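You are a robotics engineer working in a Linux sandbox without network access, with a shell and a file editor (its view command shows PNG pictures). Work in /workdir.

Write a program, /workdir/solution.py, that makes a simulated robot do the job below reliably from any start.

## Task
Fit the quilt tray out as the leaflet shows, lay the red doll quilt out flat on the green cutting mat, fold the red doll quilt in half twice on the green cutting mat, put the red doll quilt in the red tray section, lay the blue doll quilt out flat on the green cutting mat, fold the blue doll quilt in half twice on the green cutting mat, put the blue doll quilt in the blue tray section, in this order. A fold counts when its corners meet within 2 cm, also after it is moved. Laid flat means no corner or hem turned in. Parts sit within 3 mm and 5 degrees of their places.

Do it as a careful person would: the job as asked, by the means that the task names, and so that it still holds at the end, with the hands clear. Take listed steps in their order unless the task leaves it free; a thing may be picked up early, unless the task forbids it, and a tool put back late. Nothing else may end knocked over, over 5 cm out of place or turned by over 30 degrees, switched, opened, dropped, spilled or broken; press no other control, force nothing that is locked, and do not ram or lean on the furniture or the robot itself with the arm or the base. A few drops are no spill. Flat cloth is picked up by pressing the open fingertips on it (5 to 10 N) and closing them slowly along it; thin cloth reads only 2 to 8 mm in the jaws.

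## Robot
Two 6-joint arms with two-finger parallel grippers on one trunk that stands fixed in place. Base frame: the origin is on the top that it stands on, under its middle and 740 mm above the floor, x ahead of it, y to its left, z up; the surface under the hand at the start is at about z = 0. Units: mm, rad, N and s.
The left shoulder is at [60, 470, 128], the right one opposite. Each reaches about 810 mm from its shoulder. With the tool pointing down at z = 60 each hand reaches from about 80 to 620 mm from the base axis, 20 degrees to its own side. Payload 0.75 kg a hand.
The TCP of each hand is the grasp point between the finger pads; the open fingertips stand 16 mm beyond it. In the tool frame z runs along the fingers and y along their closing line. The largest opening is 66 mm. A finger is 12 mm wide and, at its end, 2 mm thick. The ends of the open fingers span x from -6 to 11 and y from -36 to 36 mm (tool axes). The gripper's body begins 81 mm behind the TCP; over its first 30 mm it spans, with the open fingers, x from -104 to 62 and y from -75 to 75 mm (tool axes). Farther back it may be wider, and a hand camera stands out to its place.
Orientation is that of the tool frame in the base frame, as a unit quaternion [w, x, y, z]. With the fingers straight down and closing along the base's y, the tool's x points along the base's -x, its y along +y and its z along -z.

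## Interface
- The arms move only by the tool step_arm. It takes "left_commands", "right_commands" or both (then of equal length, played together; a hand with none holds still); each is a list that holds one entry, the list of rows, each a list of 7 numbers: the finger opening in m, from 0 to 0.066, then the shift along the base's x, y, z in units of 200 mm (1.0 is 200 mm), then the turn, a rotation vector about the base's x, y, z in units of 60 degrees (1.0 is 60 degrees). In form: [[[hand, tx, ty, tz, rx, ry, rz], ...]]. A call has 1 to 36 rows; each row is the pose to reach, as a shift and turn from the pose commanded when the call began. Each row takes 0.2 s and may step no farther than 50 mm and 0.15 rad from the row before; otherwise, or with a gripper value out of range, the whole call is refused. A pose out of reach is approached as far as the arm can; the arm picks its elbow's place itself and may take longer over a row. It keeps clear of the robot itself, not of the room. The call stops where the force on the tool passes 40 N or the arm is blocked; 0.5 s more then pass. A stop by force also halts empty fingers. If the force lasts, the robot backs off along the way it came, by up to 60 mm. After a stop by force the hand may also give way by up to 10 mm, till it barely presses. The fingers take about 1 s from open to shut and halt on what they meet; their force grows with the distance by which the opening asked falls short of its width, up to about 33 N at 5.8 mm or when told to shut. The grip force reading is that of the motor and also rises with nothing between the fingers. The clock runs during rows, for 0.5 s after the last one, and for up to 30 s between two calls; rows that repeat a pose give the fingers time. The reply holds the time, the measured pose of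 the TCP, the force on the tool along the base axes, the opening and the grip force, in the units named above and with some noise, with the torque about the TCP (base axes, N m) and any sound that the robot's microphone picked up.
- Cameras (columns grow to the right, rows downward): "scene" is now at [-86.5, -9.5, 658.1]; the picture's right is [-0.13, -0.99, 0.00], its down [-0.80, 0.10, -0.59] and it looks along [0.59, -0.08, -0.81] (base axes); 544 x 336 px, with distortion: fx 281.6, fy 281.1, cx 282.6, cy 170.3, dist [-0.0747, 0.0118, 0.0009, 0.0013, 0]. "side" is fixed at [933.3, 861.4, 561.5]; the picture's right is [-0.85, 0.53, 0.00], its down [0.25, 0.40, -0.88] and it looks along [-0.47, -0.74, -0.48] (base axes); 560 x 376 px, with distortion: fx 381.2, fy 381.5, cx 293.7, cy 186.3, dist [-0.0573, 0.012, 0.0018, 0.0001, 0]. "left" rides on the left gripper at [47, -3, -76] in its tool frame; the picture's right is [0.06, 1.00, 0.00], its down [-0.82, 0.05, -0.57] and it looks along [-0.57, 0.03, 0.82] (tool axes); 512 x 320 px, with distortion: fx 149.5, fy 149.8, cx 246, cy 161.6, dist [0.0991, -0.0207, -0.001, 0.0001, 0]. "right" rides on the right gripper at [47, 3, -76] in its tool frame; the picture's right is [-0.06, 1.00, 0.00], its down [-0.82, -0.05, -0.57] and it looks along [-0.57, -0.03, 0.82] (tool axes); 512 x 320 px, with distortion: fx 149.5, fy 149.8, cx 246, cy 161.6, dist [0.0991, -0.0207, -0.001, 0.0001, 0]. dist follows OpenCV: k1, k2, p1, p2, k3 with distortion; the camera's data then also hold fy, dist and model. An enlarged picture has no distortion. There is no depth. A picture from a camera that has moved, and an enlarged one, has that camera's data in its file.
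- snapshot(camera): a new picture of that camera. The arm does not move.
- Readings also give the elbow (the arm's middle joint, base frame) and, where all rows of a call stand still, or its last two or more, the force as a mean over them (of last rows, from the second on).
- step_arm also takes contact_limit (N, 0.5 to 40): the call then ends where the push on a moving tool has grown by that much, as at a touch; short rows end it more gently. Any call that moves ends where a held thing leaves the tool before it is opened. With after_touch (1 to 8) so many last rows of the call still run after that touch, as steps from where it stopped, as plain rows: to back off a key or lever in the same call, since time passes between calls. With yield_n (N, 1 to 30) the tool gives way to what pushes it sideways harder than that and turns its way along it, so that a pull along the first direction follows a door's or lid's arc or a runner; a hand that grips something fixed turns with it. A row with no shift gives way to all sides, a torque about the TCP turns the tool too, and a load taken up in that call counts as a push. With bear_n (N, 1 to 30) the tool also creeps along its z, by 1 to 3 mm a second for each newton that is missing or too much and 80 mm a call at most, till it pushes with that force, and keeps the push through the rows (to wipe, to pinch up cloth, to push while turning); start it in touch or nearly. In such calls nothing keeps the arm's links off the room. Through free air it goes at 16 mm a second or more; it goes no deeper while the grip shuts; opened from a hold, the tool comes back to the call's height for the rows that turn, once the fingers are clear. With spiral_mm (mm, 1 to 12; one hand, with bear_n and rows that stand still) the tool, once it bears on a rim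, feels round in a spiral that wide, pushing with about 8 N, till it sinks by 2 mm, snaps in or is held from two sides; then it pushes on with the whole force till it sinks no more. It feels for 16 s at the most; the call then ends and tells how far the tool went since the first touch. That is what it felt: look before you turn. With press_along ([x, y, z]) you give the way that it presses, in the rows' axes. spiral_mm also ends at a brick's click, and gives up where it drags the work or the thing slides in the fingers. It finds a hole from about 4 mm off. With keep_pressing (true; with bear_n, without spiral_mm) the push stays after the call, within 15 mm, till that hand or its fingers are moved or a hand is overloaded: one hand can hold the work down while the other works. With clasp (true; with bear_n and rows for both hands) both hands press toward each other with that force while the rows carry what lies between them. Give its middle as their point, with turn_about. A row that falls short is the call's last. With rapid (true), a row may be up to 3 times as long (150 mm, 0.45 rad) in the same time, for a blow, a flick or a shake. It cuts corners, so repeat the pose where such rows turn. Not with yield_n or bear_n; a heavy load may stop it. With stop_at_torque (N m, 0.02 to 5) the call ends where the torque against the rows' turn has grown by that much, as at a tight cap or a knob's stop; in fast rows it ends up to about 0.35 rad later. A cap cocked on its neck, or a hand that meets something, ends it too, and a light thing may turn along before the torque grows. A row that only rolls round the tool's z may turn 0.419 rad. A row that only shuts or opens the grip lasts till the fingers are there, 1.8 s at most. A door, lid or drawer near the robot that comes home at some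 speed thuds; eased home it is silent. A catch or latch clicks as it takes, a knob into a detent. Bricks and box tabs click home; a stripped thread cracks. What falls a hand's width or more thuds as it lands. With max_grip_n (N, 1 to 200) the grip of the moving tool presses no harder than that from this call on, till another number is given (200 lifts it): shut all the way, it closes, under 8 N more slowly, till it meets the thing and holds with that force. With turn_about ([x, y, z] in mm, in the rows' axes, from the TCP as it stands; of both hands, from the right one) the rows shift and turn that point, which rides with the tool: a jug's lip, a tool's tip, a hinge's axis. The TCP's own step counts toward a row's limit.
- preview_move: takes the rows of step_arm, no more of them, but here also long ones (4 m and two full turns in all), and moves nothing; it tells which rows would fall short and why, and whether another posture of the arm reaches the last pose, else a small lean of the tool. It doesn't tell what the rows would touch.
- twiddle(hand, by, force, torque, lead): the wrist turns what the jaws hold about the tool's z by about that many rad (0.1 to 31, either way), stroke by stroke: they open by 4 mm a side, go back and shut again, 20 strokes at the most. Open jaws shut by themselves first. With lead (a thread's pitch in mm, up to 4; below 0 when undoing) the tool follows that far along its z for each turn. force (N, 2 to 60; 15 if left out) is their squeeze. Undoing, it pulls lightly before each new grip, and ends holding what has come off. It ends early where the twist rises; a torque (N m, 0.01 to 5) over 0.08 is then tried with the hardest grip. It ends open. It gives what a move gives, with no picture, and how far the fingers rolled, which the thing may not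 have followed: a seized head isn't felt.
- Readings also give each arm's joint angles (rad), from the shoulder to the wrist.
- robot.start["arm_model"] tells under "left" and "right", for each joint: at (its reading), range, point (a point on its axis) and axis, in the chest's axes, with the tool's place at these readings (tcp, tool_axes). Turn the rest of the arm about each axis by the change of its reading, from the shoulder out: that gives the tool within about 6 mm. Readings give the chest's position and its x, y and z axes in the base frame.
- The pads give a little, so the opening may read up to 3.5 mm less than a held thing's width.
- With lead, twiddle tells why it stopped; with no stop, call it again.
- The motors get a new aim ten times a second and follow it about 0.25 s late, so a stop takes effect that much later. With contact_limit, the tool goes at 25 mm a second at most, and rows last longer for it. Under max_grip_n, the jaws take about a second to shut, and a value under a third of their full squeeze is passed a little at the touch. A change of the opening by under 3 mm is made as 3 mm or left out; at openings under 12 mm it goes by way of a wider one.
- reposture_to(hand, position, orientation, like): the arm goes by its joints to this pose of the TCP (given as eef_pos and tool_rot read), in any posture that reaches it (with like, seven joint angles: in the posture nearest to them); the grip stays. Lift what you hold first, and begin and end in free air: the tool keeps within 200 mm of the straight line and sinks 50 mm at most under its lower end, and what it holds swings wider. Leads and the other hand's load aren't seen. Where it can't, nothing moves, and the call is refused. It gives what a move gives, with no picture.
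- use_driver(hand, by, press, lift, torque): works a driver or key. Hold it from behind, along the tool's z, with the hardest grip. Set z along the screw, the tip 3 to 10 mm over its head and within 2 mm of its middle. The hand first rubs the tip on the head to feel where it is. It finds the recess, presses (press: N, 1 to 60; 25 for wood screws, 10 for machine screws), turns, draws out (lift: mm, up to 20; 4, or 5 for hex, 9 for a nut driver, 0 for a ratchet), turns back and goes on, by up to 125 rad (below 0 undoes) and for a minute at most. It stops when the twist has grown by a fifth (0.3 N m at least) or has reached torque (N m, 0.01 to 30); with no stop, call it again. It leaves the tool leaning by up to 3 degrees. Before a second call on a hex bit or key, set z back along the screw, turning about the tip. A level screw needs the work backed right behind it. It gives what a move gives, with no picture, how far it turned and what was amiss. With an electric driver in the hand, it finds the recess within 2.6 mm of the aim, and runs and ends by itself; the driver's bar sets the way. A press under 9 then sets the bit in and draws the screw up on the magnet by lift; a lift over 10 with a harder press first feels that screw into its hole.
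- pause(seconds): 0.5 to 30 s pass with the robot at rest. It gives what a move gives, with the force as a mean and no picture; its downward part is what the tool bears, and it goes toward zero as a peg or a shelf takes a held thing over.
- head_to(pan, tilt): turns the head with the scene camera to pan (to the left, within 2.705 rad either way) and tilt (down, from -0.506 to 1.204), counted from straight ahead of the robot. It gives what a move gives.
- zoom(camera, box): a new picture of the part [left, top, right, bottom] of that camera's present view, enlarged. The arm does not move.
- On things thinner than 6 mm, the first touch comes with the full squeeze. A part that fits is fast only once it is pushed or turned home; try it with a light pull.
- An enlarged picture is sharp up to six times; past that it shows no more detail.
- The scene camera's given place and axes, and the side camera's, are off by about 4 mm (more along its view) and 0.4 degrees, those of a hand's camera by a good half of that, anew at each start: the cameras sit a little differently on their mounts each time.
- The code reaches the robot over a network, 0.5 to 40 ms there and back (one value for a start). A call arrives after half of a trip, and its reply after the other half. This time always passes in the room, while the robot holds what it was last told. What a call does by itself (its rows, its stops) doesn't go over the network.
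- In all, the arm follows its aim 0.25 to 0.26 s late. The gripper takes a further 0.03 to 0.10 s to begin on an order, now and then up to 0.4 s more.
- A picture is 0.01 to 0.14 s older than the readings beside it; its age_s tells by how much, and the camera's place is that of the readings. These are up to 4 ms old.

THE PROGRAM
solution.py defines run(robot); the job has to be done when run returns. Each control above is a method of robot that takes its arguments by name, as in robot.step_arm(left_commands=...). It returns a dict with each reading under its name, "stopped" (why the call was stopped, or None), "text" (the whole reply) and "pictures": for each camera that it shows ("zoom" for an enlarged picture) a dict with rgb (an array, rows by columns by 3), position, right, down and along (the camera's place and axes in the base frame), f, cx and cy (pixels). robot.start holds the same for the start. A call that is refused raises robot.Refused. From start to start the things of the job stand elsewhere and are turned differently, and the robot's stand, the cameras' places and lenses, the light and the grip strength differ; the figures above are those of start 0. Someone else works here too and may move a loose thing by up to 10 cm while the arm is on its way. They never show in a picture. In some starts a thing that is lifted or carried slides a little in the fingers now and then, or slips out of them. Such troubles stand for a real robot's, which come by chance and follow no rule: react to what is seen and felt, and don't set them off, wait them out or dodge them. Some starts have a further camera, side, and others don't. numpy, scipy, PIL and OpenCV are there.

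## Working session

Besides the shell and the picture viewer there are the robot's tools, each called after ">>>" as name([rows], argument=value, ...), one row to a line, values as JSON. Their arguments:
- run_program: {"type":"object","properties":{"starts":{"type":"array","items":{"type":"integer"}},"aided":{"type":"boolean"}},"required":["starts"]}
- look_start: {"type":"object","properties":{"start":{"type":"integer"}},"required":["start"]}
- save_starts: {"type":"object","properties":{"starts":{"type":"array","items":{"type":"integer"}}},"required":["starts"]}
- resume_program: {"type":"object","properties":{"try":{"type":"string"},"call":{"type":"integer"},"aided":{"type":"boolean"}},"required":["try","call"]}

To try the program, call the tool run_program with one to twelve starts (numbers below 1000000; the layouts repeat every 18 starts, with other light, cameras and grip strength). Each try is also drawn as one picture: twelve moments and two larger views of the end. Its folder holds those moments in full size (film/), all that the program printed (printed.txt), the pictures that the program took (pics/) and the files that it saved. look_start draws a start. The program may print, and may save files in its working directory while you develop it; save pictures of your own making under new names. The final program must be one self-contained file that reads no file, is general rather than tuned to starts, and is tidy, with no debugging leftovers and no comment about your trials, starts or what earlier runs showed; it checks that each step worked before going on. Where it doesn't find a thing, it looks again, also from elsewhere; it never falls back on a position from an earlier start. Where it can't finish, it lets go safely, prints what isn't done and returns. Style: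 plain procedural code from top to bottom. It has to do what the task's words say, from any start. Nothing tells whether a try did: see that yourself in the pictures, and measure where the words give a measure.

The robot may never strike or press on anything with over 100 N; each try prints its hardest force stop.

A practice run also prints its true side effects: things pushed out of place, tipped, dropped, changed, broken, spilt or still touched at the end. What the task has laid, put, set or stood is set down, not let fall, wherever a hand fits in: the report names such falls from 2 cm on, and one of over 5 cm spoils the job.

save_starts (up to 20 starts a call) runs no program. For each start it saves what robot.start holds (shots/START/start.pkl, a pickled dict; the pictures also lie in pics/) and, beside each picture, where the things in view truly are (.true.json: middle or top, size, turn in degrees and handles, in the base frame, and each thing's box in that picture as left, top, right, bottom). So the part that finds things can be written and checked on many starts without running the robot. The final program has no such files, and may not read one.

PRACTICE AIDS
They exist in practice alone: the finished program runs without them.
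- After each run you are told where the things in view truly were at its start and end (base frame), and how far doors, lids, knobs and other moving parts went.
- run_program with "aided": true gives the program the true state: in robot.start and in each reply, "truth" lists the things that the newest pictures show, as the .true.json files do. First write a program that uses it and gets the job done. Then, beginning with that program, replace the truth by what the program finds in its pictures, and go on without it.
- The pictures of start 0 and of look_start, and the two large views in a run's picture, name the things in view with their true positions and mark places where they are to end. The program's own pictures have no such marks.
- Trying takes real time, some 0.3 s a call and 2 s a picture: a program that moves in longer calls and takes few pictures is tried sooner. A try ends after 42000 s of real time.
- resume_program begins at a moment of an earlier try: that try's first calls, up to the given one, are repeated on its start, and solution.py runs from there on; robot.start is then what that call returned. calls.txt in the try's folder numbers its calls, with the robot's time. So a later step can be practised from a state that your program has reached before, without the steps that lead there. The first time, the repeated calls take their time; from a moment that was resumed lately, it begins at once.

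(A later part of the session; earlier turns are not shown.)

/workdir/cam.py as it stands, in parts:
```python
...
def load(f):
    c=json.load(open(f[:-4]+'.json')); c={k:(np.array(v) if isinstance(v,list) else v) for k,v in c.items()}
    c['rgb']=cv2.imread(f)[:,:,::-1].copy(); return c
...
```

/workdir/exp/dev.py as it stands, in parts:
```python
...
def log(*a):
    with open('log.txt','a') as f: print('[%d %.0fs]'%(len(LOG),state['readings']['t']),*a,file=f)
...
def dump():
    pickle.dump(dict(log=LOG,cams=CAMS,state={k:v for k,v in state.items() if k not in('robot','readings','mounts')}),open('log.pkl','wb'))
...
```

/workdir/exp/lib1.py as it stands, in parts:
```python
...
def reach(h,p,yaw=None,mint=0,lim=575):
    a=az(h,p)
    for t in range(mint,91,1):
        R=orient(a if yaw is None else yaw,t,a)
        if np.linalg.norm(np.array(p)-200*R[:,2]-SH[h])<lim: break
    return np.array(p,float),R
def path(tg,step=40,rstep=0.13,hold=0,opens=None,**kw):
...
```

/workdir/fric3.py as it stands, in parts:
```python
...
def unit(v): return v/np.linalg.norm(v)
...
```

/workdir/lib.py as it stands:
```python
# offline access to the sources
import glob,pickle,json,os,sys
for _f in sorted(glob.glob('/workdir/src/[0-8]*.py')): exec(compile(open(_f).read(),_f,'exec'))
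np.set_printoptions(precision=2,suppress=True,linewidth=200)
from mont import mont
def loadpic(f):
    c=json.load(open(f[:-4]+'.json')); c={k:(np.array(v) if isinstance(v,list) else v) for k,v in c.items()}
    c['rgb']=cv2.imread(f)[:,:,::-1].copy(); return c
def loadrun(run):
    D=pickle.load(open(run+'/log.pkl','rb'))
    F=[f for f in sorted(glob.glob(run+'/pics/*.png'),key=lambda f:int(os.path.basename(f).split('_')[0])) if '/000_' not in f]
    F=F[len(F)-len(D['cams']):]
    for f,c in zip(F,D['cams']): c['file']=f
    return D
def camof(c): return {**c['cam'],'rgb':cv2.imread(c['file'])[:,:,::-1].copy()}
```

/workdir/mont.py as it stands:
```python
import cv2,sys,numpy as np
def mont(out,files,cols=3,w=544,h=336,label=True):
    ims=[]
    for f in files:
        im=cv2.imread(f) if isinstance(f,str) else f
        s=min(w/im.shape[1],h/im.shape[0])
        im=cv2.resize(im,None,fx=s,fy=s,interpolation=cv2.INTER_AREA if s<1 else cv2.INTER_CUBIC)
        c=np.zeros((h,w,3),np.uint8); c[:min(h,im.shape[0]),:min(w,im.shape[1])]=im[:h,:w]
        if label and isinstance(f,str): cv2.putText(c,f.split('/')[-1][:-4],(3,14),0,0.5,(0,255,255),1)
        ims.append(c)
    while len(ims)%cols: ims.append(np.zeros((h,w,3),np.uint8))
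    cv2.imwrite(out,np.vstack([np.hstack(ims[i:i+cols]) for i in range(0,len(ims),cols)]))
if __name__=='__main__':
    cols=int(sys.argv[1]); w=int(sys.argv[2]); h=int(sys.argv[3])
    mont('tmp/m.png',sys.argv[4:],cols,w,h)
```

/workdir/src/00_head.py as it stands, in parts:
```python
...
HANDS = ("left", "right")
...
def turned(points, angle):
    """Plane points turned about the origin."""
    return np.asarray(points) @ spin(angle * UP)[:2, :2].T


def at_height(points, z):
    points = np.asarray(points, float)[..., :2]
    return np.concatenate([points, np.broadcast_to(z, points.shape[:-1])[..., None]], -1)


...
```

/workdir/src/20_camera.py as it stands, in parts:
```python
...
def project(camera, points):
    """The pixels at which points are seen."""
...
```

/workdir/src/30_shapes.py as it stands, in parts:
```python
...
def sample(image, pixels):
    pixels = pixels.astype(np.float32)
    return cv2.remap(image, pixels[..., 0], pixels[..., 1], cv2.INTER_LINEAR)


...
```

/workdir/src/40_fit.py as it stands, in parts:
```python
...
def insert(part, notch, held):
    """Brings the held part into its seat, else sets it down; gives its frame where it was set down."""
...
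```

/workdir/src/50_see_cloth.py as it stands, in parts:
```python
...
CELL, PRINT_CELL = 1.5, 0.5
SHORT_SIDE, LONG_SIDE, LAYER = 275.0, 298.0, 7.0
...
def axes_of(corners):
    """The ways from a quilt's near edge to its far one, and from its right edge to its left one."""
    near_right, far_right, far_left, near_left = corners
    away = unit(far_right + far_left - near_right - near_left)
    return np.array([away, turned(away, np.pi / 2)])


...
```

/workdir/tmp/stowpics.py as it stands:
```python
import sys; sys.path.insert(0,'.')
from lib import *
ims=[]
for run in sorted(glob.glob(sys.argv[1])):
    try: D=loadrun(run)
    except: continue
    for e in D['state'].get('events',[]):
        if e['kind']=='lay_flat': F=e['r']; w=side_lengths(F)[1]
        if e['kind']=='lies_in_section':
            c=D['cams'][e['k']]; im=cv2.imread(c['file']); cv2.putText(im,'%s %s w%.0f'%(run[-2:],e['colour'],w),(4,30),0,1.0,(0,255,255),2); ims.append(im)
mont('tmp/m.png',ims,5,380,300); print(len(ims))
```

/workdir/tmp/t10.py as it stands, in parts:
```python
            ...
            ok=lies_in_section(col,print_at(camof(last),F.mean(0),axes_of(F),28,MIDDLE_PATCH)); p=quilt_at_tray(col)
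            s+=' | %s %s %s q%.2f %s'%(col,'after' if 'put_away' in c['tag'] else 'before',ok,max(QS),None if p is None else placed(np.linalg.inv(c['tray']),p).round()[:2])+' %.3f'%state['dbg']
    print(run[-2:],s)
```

```bash
cd /workdir && cat > tmp/an_f1.py <<'E'
import sys; sys.path.insert(0,'/workdir')
from lib import *
out=[]
for run in sys.argv[1:]:
    try: ev=pickle.load(open(run+'/log.pkl','rb'))['state']['events']
    except: continue
    cur=None
    for e in ev:
        k,r=e['kind'],e.get('r')
        if k=='lay_flat': F=r
        if k=='f1shut': cur=dict(run=run[5:8]+'/'+run[-2:],c=e['colour'][0],g0=e['gap'],offs=[],F=F,t0=e['tools'])
        elif k=='f1end' and cur: cur['g1']=e['gap']; cur['t1']=e['tools']; cur['k']=e['k']; out.append(cur)
        elif k=='lower_corners' and cur and 'low' not in cur: cur['low']=r
        elif k=='corner_offset' and cur and len(cur['offs'])<2: cur['offs'].append(r)
rows=[]
for c in out:
    if c['low'] is None: continue
    for i,(h,o) in enumerate(zip(HANDS,c['offs'])):
        aw,lf=axes_of(c['F']); near=c['F'][[3,0][i]]
        bite=(c['t0'][h][0][:2]-near)@aw; z0=c['t0'][h][0][2]; short=(c['t1'][h][0][:2]-c['low'][i])@turned(unit(c['low'][0]-c['low'][1]),-np.pi/2)
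        rows.append((h,c['g0'][h],c['g1'][h],o[0],o[1],bite,z0,short,c['t1'][h][0][2],c['run'],c['c']))
for r in sorted(rows,key=lambda r:(r[0],r[1])): print(r[0][0],'gap %.1f->%.1f off %5.1f %5.1f  bite %.1f z %.1f short %.1f z %.1f'%r[1:9],*r[9:])
E
python3 tmp/an_f1.py runs/062_*
```

```text
l gap 3.7->3.7 off  -3.2  10.6  bite 38.3 z 4.3 short 35.5 z 19.9 062/70 b
l gap 3.8->3.5 off  -1.2  11.1  bite 38.0 z 5.1 short 35.5 z 19.9 062/71 r
l gap 4.0->3.7 off   0.5   8.5  bite 38.4 z 4.5 short 35.5 z 19.1 062/76 r
l gap 4.1->1.9 off  14.8  11.1  bite 37.8 z 4.2 short 35.4 z 20.4 062/66 r
l gap 4.1->3.7 off   7.3  11.8  bite 34.3 z 4.4 short 35.1 z 20.1 062/70 r
l gap 4.2->3.8 off   1.7   7.5  bite 37.8 z 4.5 short 35.5 z 19.4 062/71 b
l gap 4.3->4.0 off   1.5   9.4  bite 35.2 z 4.3 short 35.1 z 19.2 062/76 b
l gap 4.4->3.7 off   2.5   9.0  bite 36.3 z 4.1 short 36.4 z 21.1 062/66 r
l gap 4.4->4.1 off  -1.7  11.2  bite 38.2 z 4.6 short 36.3 z 20.8 062/69 r
l gap 4.4->4.1 off   3.0   4.0  bite 36.4 z 4.4 short 36.0 z 20.2 062/70 b
l gap 4.6->3.8 off   0.9  11.5  bite 37.5 z 4.5 short 35.5 z 20.1 062/75 b
l gap 4.8->2.7 off  13.5   6.5  bite 35.8 z 4.4 short 35.2 z 20.0 062/70 b
l gap 5.2->4.8 off  -2.0  10.6  bite 37.8 z 5.0 short 35.0 z 19.0 062/66 b
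l gap 5.2->4.1 off   7.0   9.5  bite 37.2 z 4.4 short 34.3 z 19.0 062/69 r
l gap 5.2->4.8 off   1.4  11.4  bite 38.8 z 4.6 short 35.9 z 20.8 062/69 b
l gap 5.4->2.6 off  -3.9  16.0  bite 35.5 z 4.3 short 35.9 z 20.9 062/71 r
l gap 5.4->2.6 off  11.8  11.7  bite 35.4 z 4.9 short 34.9 z 19.1 062/71 r
l gap 5.4->5.1 off  -4.7  10.6  bite 36.6 z 3.6 short 34.8 z 20.3 062/73 b
l gap 5.5->2.7 off   3.8  13.9  bite 36.5 z 4.6 short 35.4 z 20.7 062/67 r
l gap 5.6->5.6 off  -3.1  13.9  bite 37.8 z 4.0 short 34.0 z 19.1 062/65 r
l gap 5.8->5.3 off   1.3  10.5  bite 37.5 z 4.3 short 35.7 z 19.4 062/65 b
l gap 6.0->5.2 off  13.1  13.6  bite 37.0 z 4.7 short 35.4 z 20.0 062/68 b
l gap 6.0->3.1 off  -0.2   6.5  bite 36.9 z 5.1 short 34.3 z 19.2 062/74 b
l gap 6.0->5.9 off   0.2  12.0  bite 37.1 z 4.7 short 35.1 z 21.1 062/75 r
l gap 6.1->4.1 off  -0.5   8.0  bite 37.0 z 3.8 short 34.6 z 19.6 062/72 b
l gap 6.2->5.9 off  11.1  11.5  bite 37.7 z 5.2 short 35.8 z 21.3 062/67 r
l gap 6.3->6.1 off  -3.4  12.7  bite 37.8 z 4.1 short 35.3 z 19.5 062/65 b
l gap 6.5->6.5 off   0.4   8.5  bite 37.1 z 3.9 short 35.3 z 18.7 062/73 r
l gap 6.5->3.7 off   3.8   4.2  bite 35.1 z 4.3 short 35.9 z 20.9 062/76 r
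l gap 6.7->5.8 off   4.3  10.7  bite 36.7 z 4.3 short 35.9 z 20.1 062/68 r
l gap 6.8->6.5 off   0.7   7.5  bite 38.3 z 5.2 short 35.1 z 18.6 062/74 r
l gap 7.0->5.1 off   0.3  10.5  bite 37.1 z 5.1 short 35.2 z 21.6 062/67 r
l gap 7.6->3.8 off  -0.6  13.6  bite 36.7 z 4.1 short 35.5 z 21.4 062/72 r
l gap 8.8->5.8 off  -3.6  15.6  bite 35.2 z 5.0 short 34.9 z 20.4 062/68 r
l gap 9.0->9.4 off  -2.2  11.2  bite 38.8 z 4.5 short 35.4 z 21.9 062/67 r
l gap 9.0->9.4 off  -5.1  15.3  bite 37.4 z 4.3 short 34.6 z 21.0 062/67 r
l gap 9.0->5.9 off   2.0   9.9  bite 37.6 z 4.5 short 35.6 z 19.4 062/67 b
r gap 4.1->4.1 off  -4.7  -4.8  bite 38.5 z 5.6 short 32.4 z 20.0 062/66 r
r gap 4.1->3.0 off   8.0  -4.0  bite 37.2 z 5.1 short 32.4 z 22.5 062/69 b
r gap 4.2->3.8 off   3.9  -1.3  bite 36.2 z 6.5 short 31.8 z 19.7 062/71 r
r gap 4.8->4.8 off  -3.7  -3.3  bite 38.0 z 5.6 short 31.3 z 21.5 062/69 r
r gap 4.8->4.4 off  -0.2  -5.0  bite 38.0 z 4.5 short 30.9 z 21.1 062/70 r
r gap 4.8->4.2 off   0.4  -2.0  bite 37.0 z 4.2 short 31.0 z 19.5 062/71 b
r gap 4.8->4.8 off   1.6  -6.0  bite 36.2 z 4.4 short 32.2 z 19.7 062/73 r
r gap 5.1->5.1 off  18.1  -4.5  bite 37.7 z 3.8 short 31.1 z 20.0 062/67 r
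r gap 5.1->4.8 off   6.3  -6.7  bite 34.3 z 4.5 short 32.0 z 21.4 062/70 b
r gap 5.5->5.2 off  -1.5  -1.0  bite 36.8 z 4.6 short 33.2 z 21.3 062/74 b
r gap 6.0->6.0 off  -1.1  -3.0  bite 35.8 z 3.7 short 32.2 z 20.9 062/65 b
r gap 6.0->5.8 off   4.0  -7.5  bite 36.4 z 5.4 short 31.4 z 19.4 062/75 r
r gap 6.1->4.9 off   4.7  -7.9  bite 37.1 z 4.1 short 31.6 z 18.4 062/65 b
r gap 6.1->3.8 off  22.0  -5.4  bite 35.6 z 4.6 short 31.7 z 18.2 062/71 r
r gap 6.1->5.9 off  -3.1  -2.8  bite 37.1 z 4.4 short 31.6 z 19.6 062/72 b
r gap 6.2->4.7 off  -1.5  -5.0  bite 35.4 z 3.7 short 31.7 z 19.1 062/67 r
r gap 6.2->6.2 off  -0.5  -4.0  bite 36.3 z 4.2 short 31.4 z 18.2 062/67 b
r gap 6.2->6.1 off  -0.0  -3.0  bite 37.7 z 5.2 short 32.0 z 19.5 062/75 b
r gap 6.2->4.7 off   2.9  -2.6  bite 36.5 z 4.2 short 31.8 z 20.6 062/76 b
r gap 6.3->4.1 off   0.3  -7.5  bite 36.2 z 5.3 short 31.3 z 18.7 062/66 b
r gap 6.5->6.0 off  -1.0  -5.5  bite 39.4 z 4.3 short 31.4 z 19.7 062/74 r
r gap 6.6->6.3 off   1.2  -6.5  bite 38.7 z 3.8 short 31.8 z 20.1 062/65 r
r gap 6.8->6.8 off   2.5  -6.0  bite 38.6 z 5.3 short 31.9 z 20.5 062/72 r
r gap 7.0->6.2 off  25.3  -6.5  bite 36.8 z 4.5 short 31.8 z 20.8 062/68 r
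r gap 7.0->6.4 off  22.1  -9.3  bite 36.1 z 4.4 short 31.5 z 19.4 062/71 r
r gap 7.4->7.0 off  19.7  -8.5  bite 34.6 z 4.5 short 31.3 z 18.1 062/67 r
r gap 7.8->5.2 off  -1.1  -0.9  bite 36.7 z 4.7 short 31.9 z 21.0 062/68 b
r gap 8.2->6.7 off  -4.5   0.2  bite 37.2 z 4.8 short 32.2 z 19.1 062/68 r
r gap 8.4->8.4 off  -0.0  -2.5  bite 37.6 z 4.1 short 31.0 z 19.9 062/76 r
r gap 8.6->5.5 off  22.1  -2.4  bite 35.6 z 5.1 short 31.4 z 20.9 062/67 r
r gap 8.9->9.2 off  -1.0  -2.5  bite 39.5 z 5.1 short 31.9 z 19.5 062/69 r
r gap 9.0->4.7 off  28.2  -7.3  bite 38.0 z 4.0 short 31.0 z 19.3 062/67 r
r gap 9.2->5.1 off   0.1  -6.0  bite 36.9 z 4.7 short 32.0 z 19.7 062/73 b
```

```bash
cd /workdir && python3 tmp/stowpics.py 'runs/062_start7[0-4]'
```

```text
10
```

View /workdir/tmp/m.png

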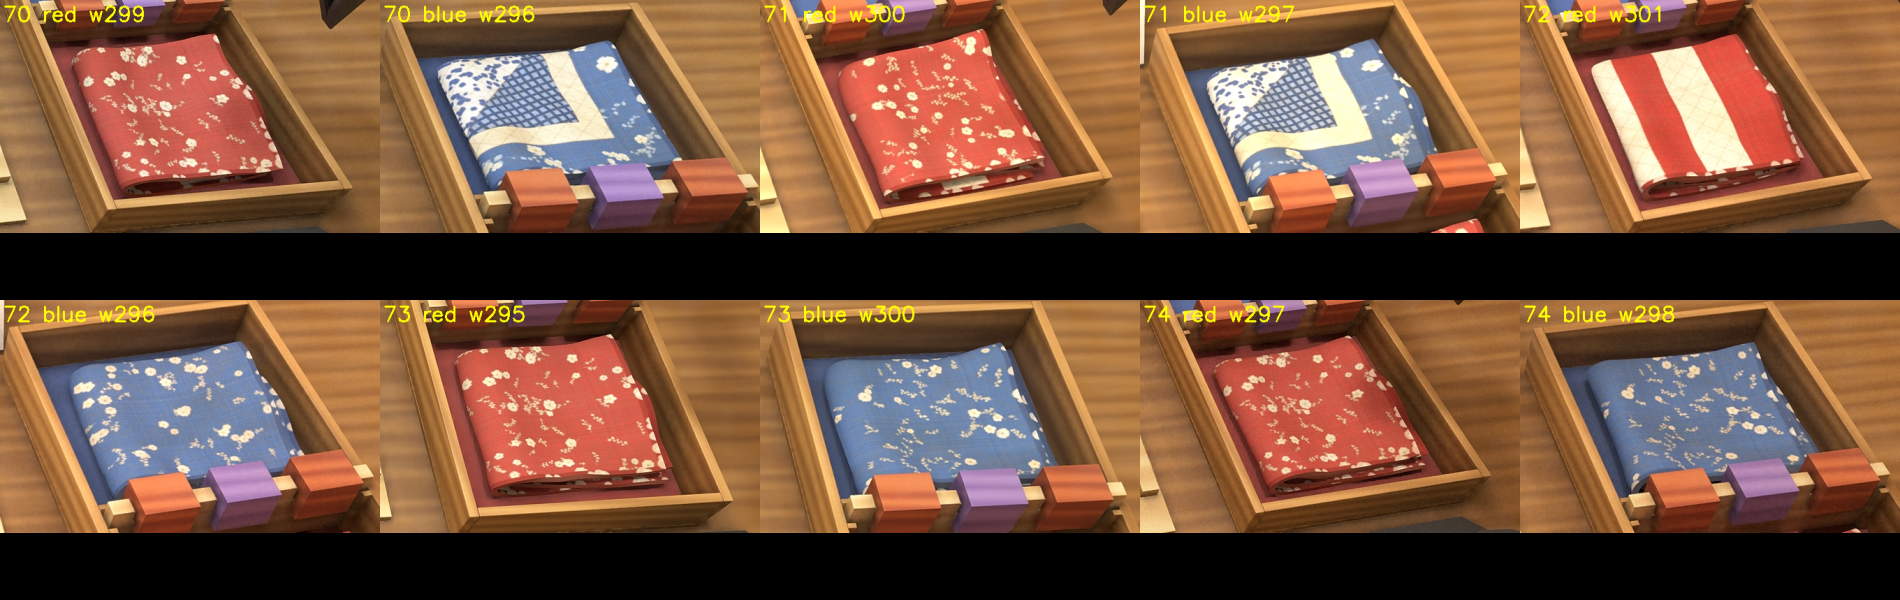

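```bash
cd /workdir && cat > tmp/pics_f1.py <<'E'
import sys; sys.path.insert(0,'/workdir')
from lib import *
ims=[]
for run in sys.argv[1:]:
    D=loadrun(run); ev=D['state']['events']; n=0
    for i,e in enumerate(ev):
        if e['kind']=='f1end': n=0; k0=e['k']
        if e['kind']=='corner_offset':
            n+=1
            if n<=2 and e['r'][0]>10.5:
                im=cv2.imread(D['cams'][e['k']]['file']); cv2.putText(im,'%s %s %s'%(run[-2:],'LR'[n-1],e['r'].round()),(4,30),0,1.0,(0,255,255),2); ims.append(im)
mont('tmp/m.png',ims,4,450,330); print(len(ims))
E
python3 tmp/pics_f1.py runs/062_*
```

```text
12
```

View /workdir/tmp/m.png

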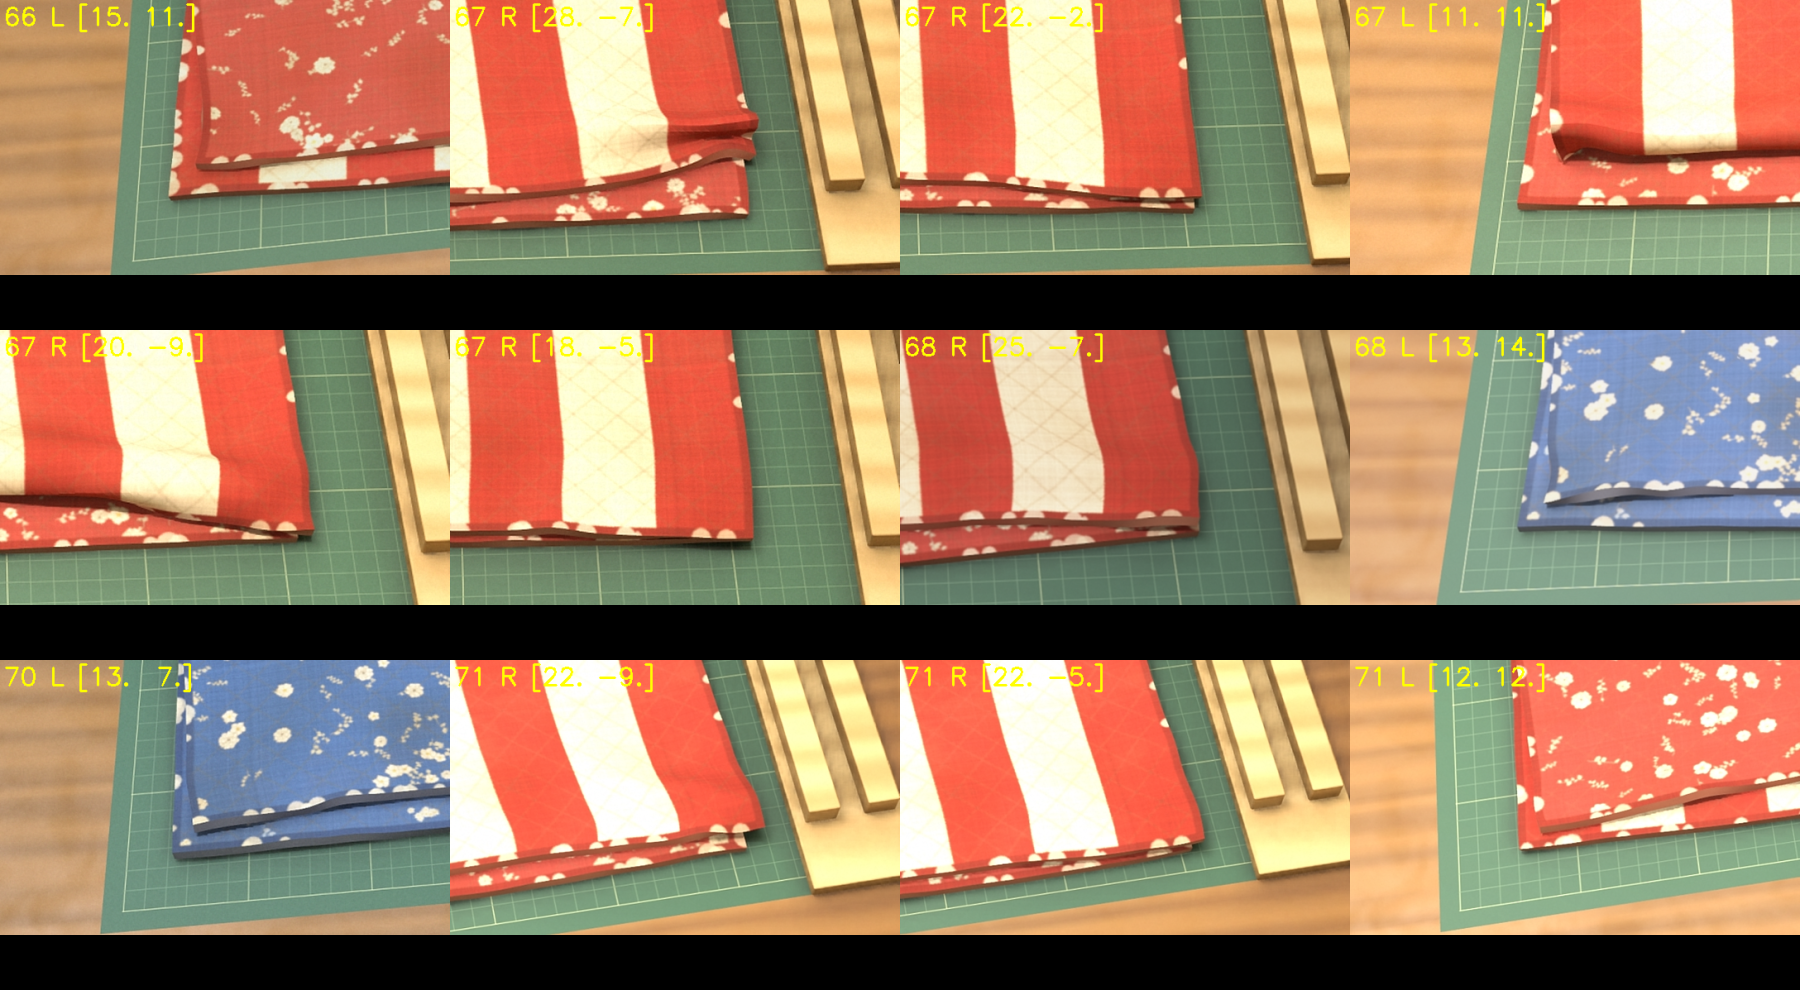

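```bash
cd /workdir && cat tmp/an_print.py; cat mont.py
```

```text
import sys; sys.path.insert(0,'.')
from lib import *
import lib
S=[]
for run in sorted(glob.glob('runs/05[68]_start*')):
    try: D=loadrun(run)
    except Exception as e: continue
    pr=[];n=0
    for e in D['state'].get('events',[]):
        if e['kind']=='lay_flat': pr=[];n=0
        if e['kind']=='corner_print': pr.append(e)
        if e['kind']=='corner_offset' and e['C'] is not None and n<len(pr):
            p=pr[n]; n+=1; corner,hems=p['args']; lower,h2,z=e['args']
            i=np.argmin(np.linalg.norm(p['C'][:,:2]-corner,axis=1)); bias=corner-p['C'][i,:2]
            true=h2@(e['C'][i,:2]-lower)+hems@bias
            S.append(dict(tag=run[5:]+e['colour'][0]+str(n),a=camof(D['cams'][p['k']]),corner=corner,hems=hems,b=camof(D['cams'][e['k']]),lower=lower,h2=h2,z=z,true=true,tz=e['C'][i,2],old=e['r']))
print(len(S))
def find(s,patch,mask=None):
    known=print_at(s['a'],s['corner'],s['hems'],LAYER,patch); best=(-1,None); margin=28; maps=[]
    for turn in np.linspace(-0.2,0.2,17):
        around=print_at(s['b'],s['lower'],turned(s['h2'],turn),s['z'],np.add(patch,(-margin,margin)))
        m=cv2.matchTemplate(around,known,cv2.TM_CCOEFF_NORMED); maps.append(m)
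        if m.max()>best[0]:
            sh=np.array(np.unravel_index(m.argmax(),m.shape))*PRINT_CELL-margin; best=(m.max(),s['h2']@(sh@turned(s['h2'],turn)),np.unravel_index(m.argmax(),m.shape))
    M=np.max(maps,0); u,v=np.indices(M.shape); second=M[np.hypot(u-best[2][0],v-best[2][1])>16].max()
    return best[0],best[1],second
if __name__=='__main__':
  for patch in ((2,62),(2,44),(1,44),(0,44),(0,40),(0,62),(1,36),(-1,44)):
    R=[find(s,patch) for s in S]; ok=[np.abs(s['true']).max()<24 for s in S]
    E=np.array([np.linalg.norm(r[1]-s['true']) for r,s in zip(R,S)]); Q=np.array([r[0] for r in R]); M=np.array([r[0]-r[2] for r in R]); ok=np.array(ok)
    print(patch,'median err %.1f'%np.median(E[ok]),'q10 %.2f'%np.percentile(Q[ok&(E<7)],5),'margin5 %.2f'%np.percentile(M[ok&(E<7)],5),'bad',[(S[i]['tag'],round(E[i]),round(Q[i],2)) for i in np.flatnonzero(ok&((E>7)|(Q<0.3)))],'far',[(round(Q[i],2),R[i][1].round().tolist()) for i in np.flatnonzero(~ok)])
import cv2,sys,numpy as np
def mont(out,files,cols=3,w=544,h=336,label=True):
    ims=[]
    for f in files:
        im=cv2.imread(f) if isinstance(f,str) else f
        s=min(w/im.shape[1],h/im.shape[0])
        im=cv2.resize(im,None,fx=s,fy=s,interpolation=cv2.INTER_AREA if s<1 else cv2.INTER_CUBIC)
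        c=np.zeros((h,w,3),np.uint8); c[:min(h,im.shape[0]),:min(w,im.shape[1])]=im[:h,:w]
        if label and isinstance(f,str): cv2.putText(c,f.split('/')[-1][:-4],(3,14),0,0.5,(0,255,255),1)
        ims.append(c)
    while len(ims)%cols: ims.append(np.zeros((h,w,3),np.uint8))
    cv2.imwrite(out,np.vstack([np.hstack(ims[i:i+cols]) for i in range(0,len(ims),cols)]))
if __name__=='__main__':
    cols=int(sys.argv[1]); w=int(sys.argv[2]); h=int(sys.argv[3])
    mont('tmp/m.png',sys.argv[4:],cols,w,h)
```

```bash
cd /workdir && cat > tmp/an_print2.py <<'E'
import sys; sys.path.insert(0,'/workdir')
from lib import *
def load(pattern):
    S=[]
    for run in sorted(glob.glob(pattern)):
        try: D=loadrun(run)
        except Exception as e: continue
        pr=[];n=0
        for e in D['state'].get('events',[]):
            if e['kind']=='lay_flat': pr=[];n=0
            if e['kind']=='corner_print': pr.append(e)
            if e['kind']=='corner_offset' and n<len(pr):
                p=pr[n]; n+=1; corner,hems=p['args']; lower,h2,z=e['args']
                S.append(dict(tag=run[-2:]+e['colour'][0]+str(n),a=camof(D['cams'][p['k']]),corner=corner,hems=hems,b=camof(D['cams'][e['k']]),lower=lower,h2=h2,z=z,old=e['r']))
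    return S
def light(camera,place,axes,z,reach):
    steps=np.arange(*reach,PRINT_CELL); places=place+np.stack(np.meshgrid(steps,steps,indexing='ij'),-1)@axes
    return np.log(sample(camera['rgb'][...,1].astype(np.float32),project(camera,at_height(places,z)))+20)
G=lambda a,s:cv2.GaussianBlur(a,(0,0),s/PRINT_CELL)
def feat(l,s1=0.7,s2=3.0,sat=0.08,norm=None):
    f=G(l,s1)-G(l,s2)
    return np.tanh(f/sat) if norm is None else f/np.sqrt(G(f*f,norm)+sat**2)
def find(s,patch,**kw):
    known=feat(light(s['a'],s['corner'],s['hems'],LAYER,patch),**kw); best=(-1,None); margin=28; maps=[]
    for turn in np.linspace(-0.2,0.2,17):
        around=feat(light(s['b'],s['lower'],turned(s['h2'],turn),s['z'],np.add(patch,(-margin,margin))),**kw)
        m=cv2.matchTemplate(around,known,cv2.TM_CCOEFF_NORMED); maps.append(m)
        if m.max()>best[0]:
            ij=np.unravel_index(m.argmax(),m.shape); sh=np.array(ij)*PRINT_CELL-margin; best=(m.max(),s['h2']@(sh@turned(s['h2'],turn)),ij)
    M=np.max(maps,0); u,v=np.indices(M.shape); second=M[np.hypot(u-best[2][0],v-best[2][1])>16].max()
    return best[0],best[1],second
if __name__=='__main__':
    S=load('runs/062_start*'); print(len(S))
    V={'base':((2,62),{}),'p36':((1,36),{}),'p30':((0,32),{}),'p36n':((1,36),dict(s2=2.0,sat=0.02,norm=3.0)),'p44n':((1,44),dict(s2=2.0,sat=0.02,norm=3.0)),'p62n':((1,62),dict(s2=2.0,sat=0.02,norm=3.0)),'p36s':((1,36),dict(s2=1.6,sat=0.03)),'p36m':((-2,36),{})}
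    R={k:[find(s,p,**kw) for s in S] for k,(p,kw) in V.items()}
    med=np.median([[r[1] for r in R[k]] for k in R],0); pickle.dump((R,med,[s['tag'] for s in S]),open('tmp/R.pkl','wb'))
    for k in R:
        E=np.linalg.norm(np.array([r[1] for r in R[k]])-med,axis=1); Q=np.array([r[0] for r in R[k]]); M=np.array([r[0]-r[2] for r in R[k]])
        print(k,'err %.1f'%np.median(E),'q',np.percentile(Q[E<5],(0,3,10,50)).round(2),'margin',np.percentile(M[E<5],(0,3,10,50)).round(2),'bad',[(int(i),S[i]['tag'],round(E[i]),round(float(Q[i]),2)) for i in np.flatnonzero(E>=5)])
E
time python3 tmp/an_print2.py
```

```text
96
base err 1.2 q [0.32 0.39 0.44 0.61] margin [0.   0.04 0.07 0.23] bad [(5, '65b3', 5, 0.24), (17, '67r2', 8, 0.54), (21, '67r2', 11, 0.73), (23, '67r2', 21, 0.85), (38, '69r1', 8, 0.43), (56, '71r2', 19, 0.69), (58, '71r2', 20, 0.85)]
p36 err 0.4 q [0.35 0.4  0.49 0.63] margin [0.02 0.06 0.11 0.26] bad [(5, '65b3', 9, 0.34), (17, '67r2', 31, 0.3), (19, '67r2', 19, 0.55), (21, '67r2', 11, 0.51), (38, '69r1', 7, 0.44), (70, '72b3', 7, 0.33), (89, '76r1', 19, 0.33)]
p30 err 0.5 q [0.37 0.42 0.47 0.61] margin [0.03 0.04 0.1  0.22] bad [(3, '65b1', 14, 0.47), (5, '65b3', 12, 0.34), (17, '67r2', 9, 0.31), (19, '67r2', 20, 0.68), (21, '67r2', 10, 0.54), (29, '67b3', 26, 0.37), (31, '68r2', 19, 0.73), (38, '69r1', 7, 0.44), (46, '69b3', 23, 0.32), (70, '72b3', 9, 0.38), (83, '75r1', 21, 0.36), (89, '76r1', 15, 0.41)]
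p36n err 0.3 q [0.3  0.39 0.43 0.59] margin [0.02 0.04 0.11 0.26] bad [(5, '65b3', 22, 0.3), (17, '67r2', 25, 0.25), (21, '67r2', 11, 0.35), (31, '68r2', 15, 0.47), (38, '69r1', 7, 0.42), (70, '72b3', 5, 0.36)]
p44n err 0.5 q [0.28 0.32 0.38 0.54] margin [0.02 0.03 0.09 0.23] bad [(5, '65b3', 8, 0.27), (17, '67r2', 8, 0.36), (21, '67r2', 11, 0.49), (23, '67r2', 20, 0.44), (29, '67b3', 6, 0.37), (38, '69r1', 9, 0.38), (56, '71r2', 20, 0.54)]
p62n err 1.2 q [0.18 0.32 0.34 0.49] margin [0.   0.01 0.04 0.2 ] bad [(21, '67r2', 11, 0.54), (38, '69r1', 8, 0.3), (56, '71r2', 18, 0.55), (61, '71r3', 7, 0.31), (67, '72r3', 14, 0.47)]
p36s err 0.4 q [0.3  0.33 0.43 0.56] margin [0.   0.04 0.06 0.24] bad [(5, '65b3', 13, 0.28), (17, '67r2', 32, 0.28), (21, '67r2', 12, 0.38), (38, '69r1', 7, 0.4), (70, '72b3', 5, 0.32)]
p36m err 0.5 q [0.37 0.38 0.45 0.57] margin [0.01 0.02 0.07 0.21] bad [(0, '65r1', 17, 0.37), (5, '65b3', 21, 0.31), (17, '67r2', 53, 0.33), (19, '67r2', 19, 0.72), (21, '67r2', 12, 0.52), (29, '67b3', 26, 0.32), (31, '68r2', 19, 0.83), (38, '69r1', 6, 0.45), (46, '69b3', 10, 0.29), (70, '72b3', 9, 0.32), (82, '74b3', 21, 0.48), (83, '75r1', 16, 0.4)]
real	0m34.729s
user	0m34.763s
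sys	0m0.100s
```

```bash
cd /workdir && cat > tmp/v_print.py <<'E'
import sys; sys.path.insert(0,'/workdir/tmp')
from an_print2 import *
S=load('runs/062_start*'); ims=[]
def rgb(c,place,axes,z,reach):
    steps=np.arange(*reach,0.33); places=place+np.stack(np.meshgrid(steps,steps,indexing='ij'),-1)@axes
    px=project(c,at_height(places,z)).astype(np.float32); im=cv2.remap(c['rgb'],px[...,0],px[...,1],cv2.INTER_LINEAR)[:,:,::-1].copy()
    o=int(-reach[0]/0.33); cv2.drawMarker(im,(o,o),(255,0,0),0,14,1); return im
for i in map(int,sys.argv[1:]):
    s=S[i]; a=rgb(s['a'],s['corner'],s['hems'],LAYER,(-20,70)); b=rgb(s['b'],s['lower'],s['h2'],s['z'],(-20,70))
    cv2.putText(a,'%d %s'%(i,s['tag']),(4,16),0,0.55,(0,255,255),1)
    f=lambda l:cv2.cvtColor(cv2.resize(((feat(l)+1)*127).astype(np.uint8),a.shape[:2]),cv2.COLOR_GRAY2BGR)
    ims+=[a,f(light(s['a'],s['corner'],s['hems'],LAYER,(-20,70))),b,f(light(s['b'],s['lower'],s['h2'],s['z'],(-20,70)))]
mont('tmp/m.png',ims,8,240,240)
E
python3 tmp/v_print.py 19 23 31 58 21 20 89 70 29 38 5 17
```

```text
(no output)
```

View /workdir/tmp/m.png

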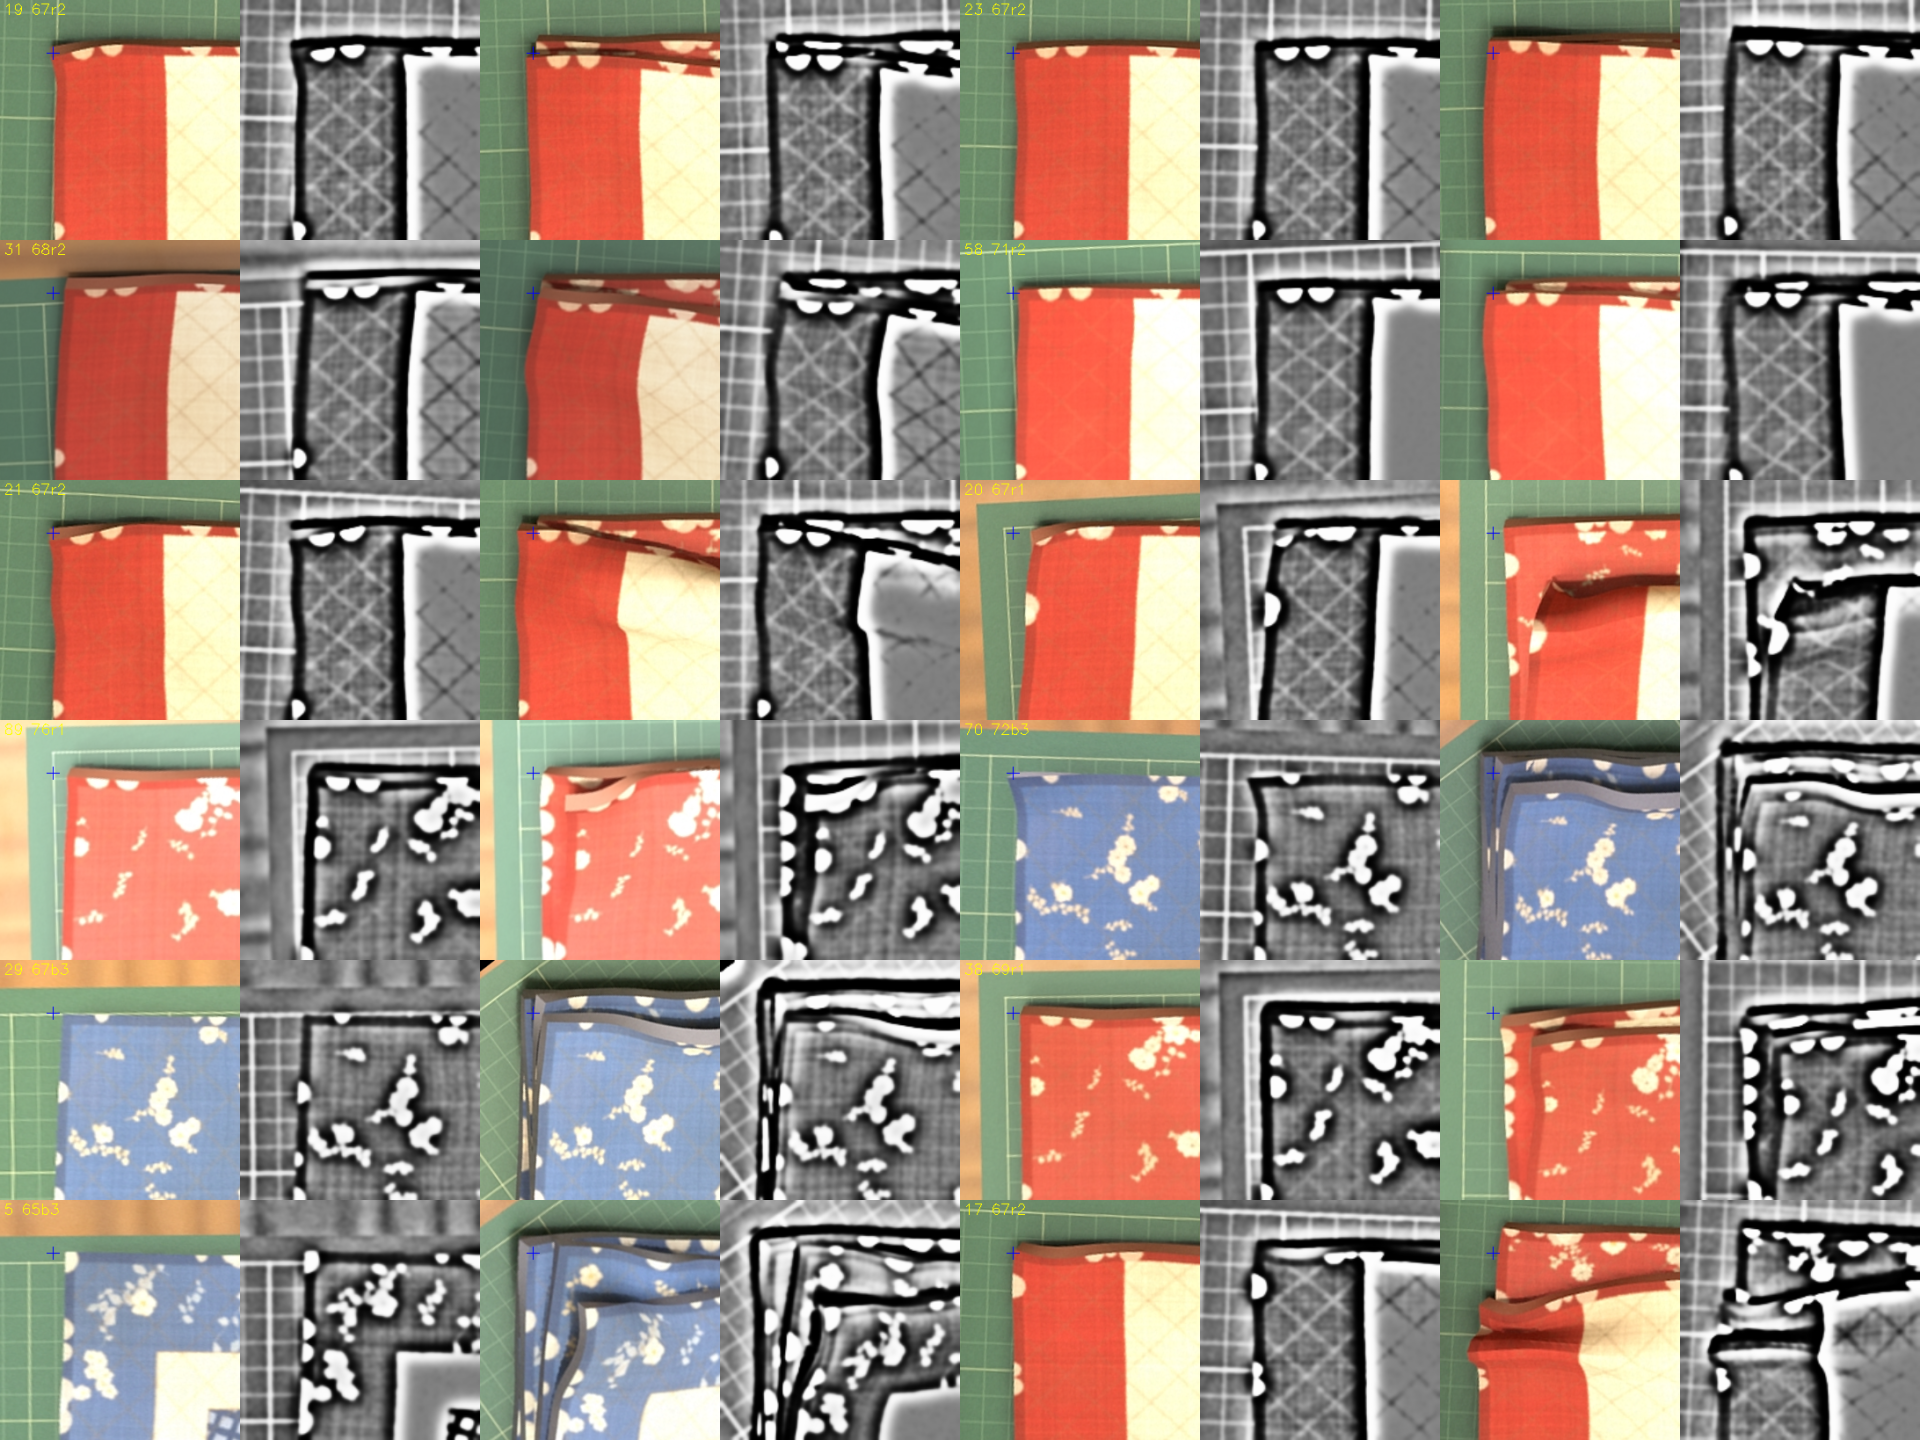

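```bash
cd /workdir && cat > tmp/an_print3.py <<'E'
import sys; sys.path.insert(0,'/workdir/tmp')
import an_print2 as A
from an_print2 import *
def feat2(l,s1=0.7,s2=3.0,sat=0.08,line=None,keep=0.0,post=None):
    f=np.tanh((G(l,s1)-G(l,s2))/sat)
    if line:
        for ax in (0,1): f=f-(1-keep)*ndimage.gaussian_filter1d(f,line/PRINT_CELL,axis=ax)
    return f.astype(np.float32)
A.feat=feat2
if __name__=='__main__':
    S=load(sys.argv[1]); R0,med,tags=pickle.load(open('tmp/R.pkl','rb'))
    ref=np.array([r[1] for r in R0['base']])
    for i,v in {19:(3,-1),23:(-1,-3),31:(6,-5),58:(2,-4),56:(3,-8),21:(0,-7)}.items(): ref[i]=v
    V={'m2':((-2,62),{}),'m4':((-4,62),{}),'2l':((2,62),dict(line=8)),'0l':((0,62),dict(line=8)),'m2l':((-2,62),dict(line=8)),'m4l':((-4,62),dict(line=8)),'m4l5':((-4,62),dict(line=5)),'m4l50':((-4,50),dict(line=8)),'m4l14':((-4,62),dict(line=14)),'m4lk':((-4,62),dict(line=8,keep=0.3)),'m4ls':((-4,62),dict(line=8,sat=0.16))}
    for k,(p,kw) in V.items():
        R=[find(s,p,**kw) for s in S]
        E=np.linalg.norm(np.array([r[1] for r in R])-ref,axis=1); Q=np.array([r[0] for r in R]); M=np.array([r[0]-r[2] for r in R])
        ok=(E<5)&~np.isin(np.arange(len(S)),(5,17,20))
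        print(k,'err %.1f'%np.median(E),'q',np.percentile(Q[ok],(0,3,10,50)).round(2),'margin',np.percentile(M[ok],(0,3,10,50)).round(2),'bad',[(int(i),R[i][1].round().astype(int).tolist(),round(float(Q[i]),2)) for i in np.flatnonzero(~ok)])
E
time python3 tmp/an_print3.py 'runs/062_start*'
```

```text
m2 err 0.5 q [0.31 0.35 0.37 0.55] margin [0.03 0.04 0.09 0.22] bad [(5, [14, 8], 0.25), (17, [16, -9], 0.47), (20, [16, 11], 0.5), (21, [20, -9], 0.6), (56, [15, -10], 0.64)]
m4 err 0.5 q [0.27 0.33 0.37 0.55] margin [0.01 0.04 0.1  0.22] bad [(5, [15, 8], 0.25), (17, [17, -9], 0.46), (20, [12, 12], 0.41), (21, [10, -8], 0.6), (56, [14, -9], 0.59)]
2l err 0.9 q [0.36 0.38 0.4  0.54] margin [0.02 0.08 0.13 0.27] bad [(5, [16, 7], 0.25), (17, [18, -7], 0.24), (19, [23, -2], 0.45), (20, [10, 13], 0.41), (21, [27, 3], 0.25), (31, [4, 2], 0.3), (38, [12, 7], 0.41)]
0l err 0.8 q [0.28 0.36 0.37 0.52] margin [0.04 0.08 0.13 0.26] bad [(5, [13, 10], 0.23), (17, [-3, -3], 0.23), (20, [10, 13], 0.42)]
m2l err 0.8 q [0.29 0.35 0.37 0.51] margin [0.05 0.08 0.13 0.26] bad [(5, [14, 9], 0.23), (17, [24, -8], 0.26), (20, [10, 14], 0.36)]
m4l err 1.1 q [0.3  0.34 0.37 0.49] margin [0.04 0.09 0.14 0.25] bad [(5, [14, 8], 0.21), (17, [24, -7], 0.27), (20, [10, 14], 0.36), (37, [-2, 4], 0.34)]
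m4l5 err 0.9 q [0.27 0.3  0.32 0.44] margin [0.06 0.07 0.11 0.23] bad [(5, [13, 8], 0.2), (17, [24, -8], 0.26), (20, [10, 13], 0.31), (38, [12, 7], 0.3)]
m4l50 err 1.0 q [0.26 0.32 0.36 0.52] margin [0.04 0.07 0.11 0.25] bad [(5, [15, 12], 0.24), (17, [24, -7], 0.31), (20, [10, 14], 0.37)]
m4l14 err 0.9 q [0.29 0.34 0.38 0.51] margin [0.07 0.08 0.13 0.26] bad [(5, [14, 9], 0.22), (17, [24, -7], 0.29), (20, [10, 14], 0.36)]
m4lk err 0.7 q [0.31 0.33 0.36 0.5 ] margin [0.02 0.08 0.13 0.26] bad [(5, [14, 8], 0.22), (17, [24, -7], 0.26), (20, [10, 13], 0.35)]
m4ls err 1.1 q [0.3  0.35 0.38 0.52] margin [0.03 0.08 0.14 0.28] bad [(5, [-4, -9], 0.22), (17, [24, -8], 0.3), (20, [10, 14], 0.41), (37, [-2, 4], 0.35)]
real	2m33.364s
user	2m33.056s
sys	0m0.115s
```

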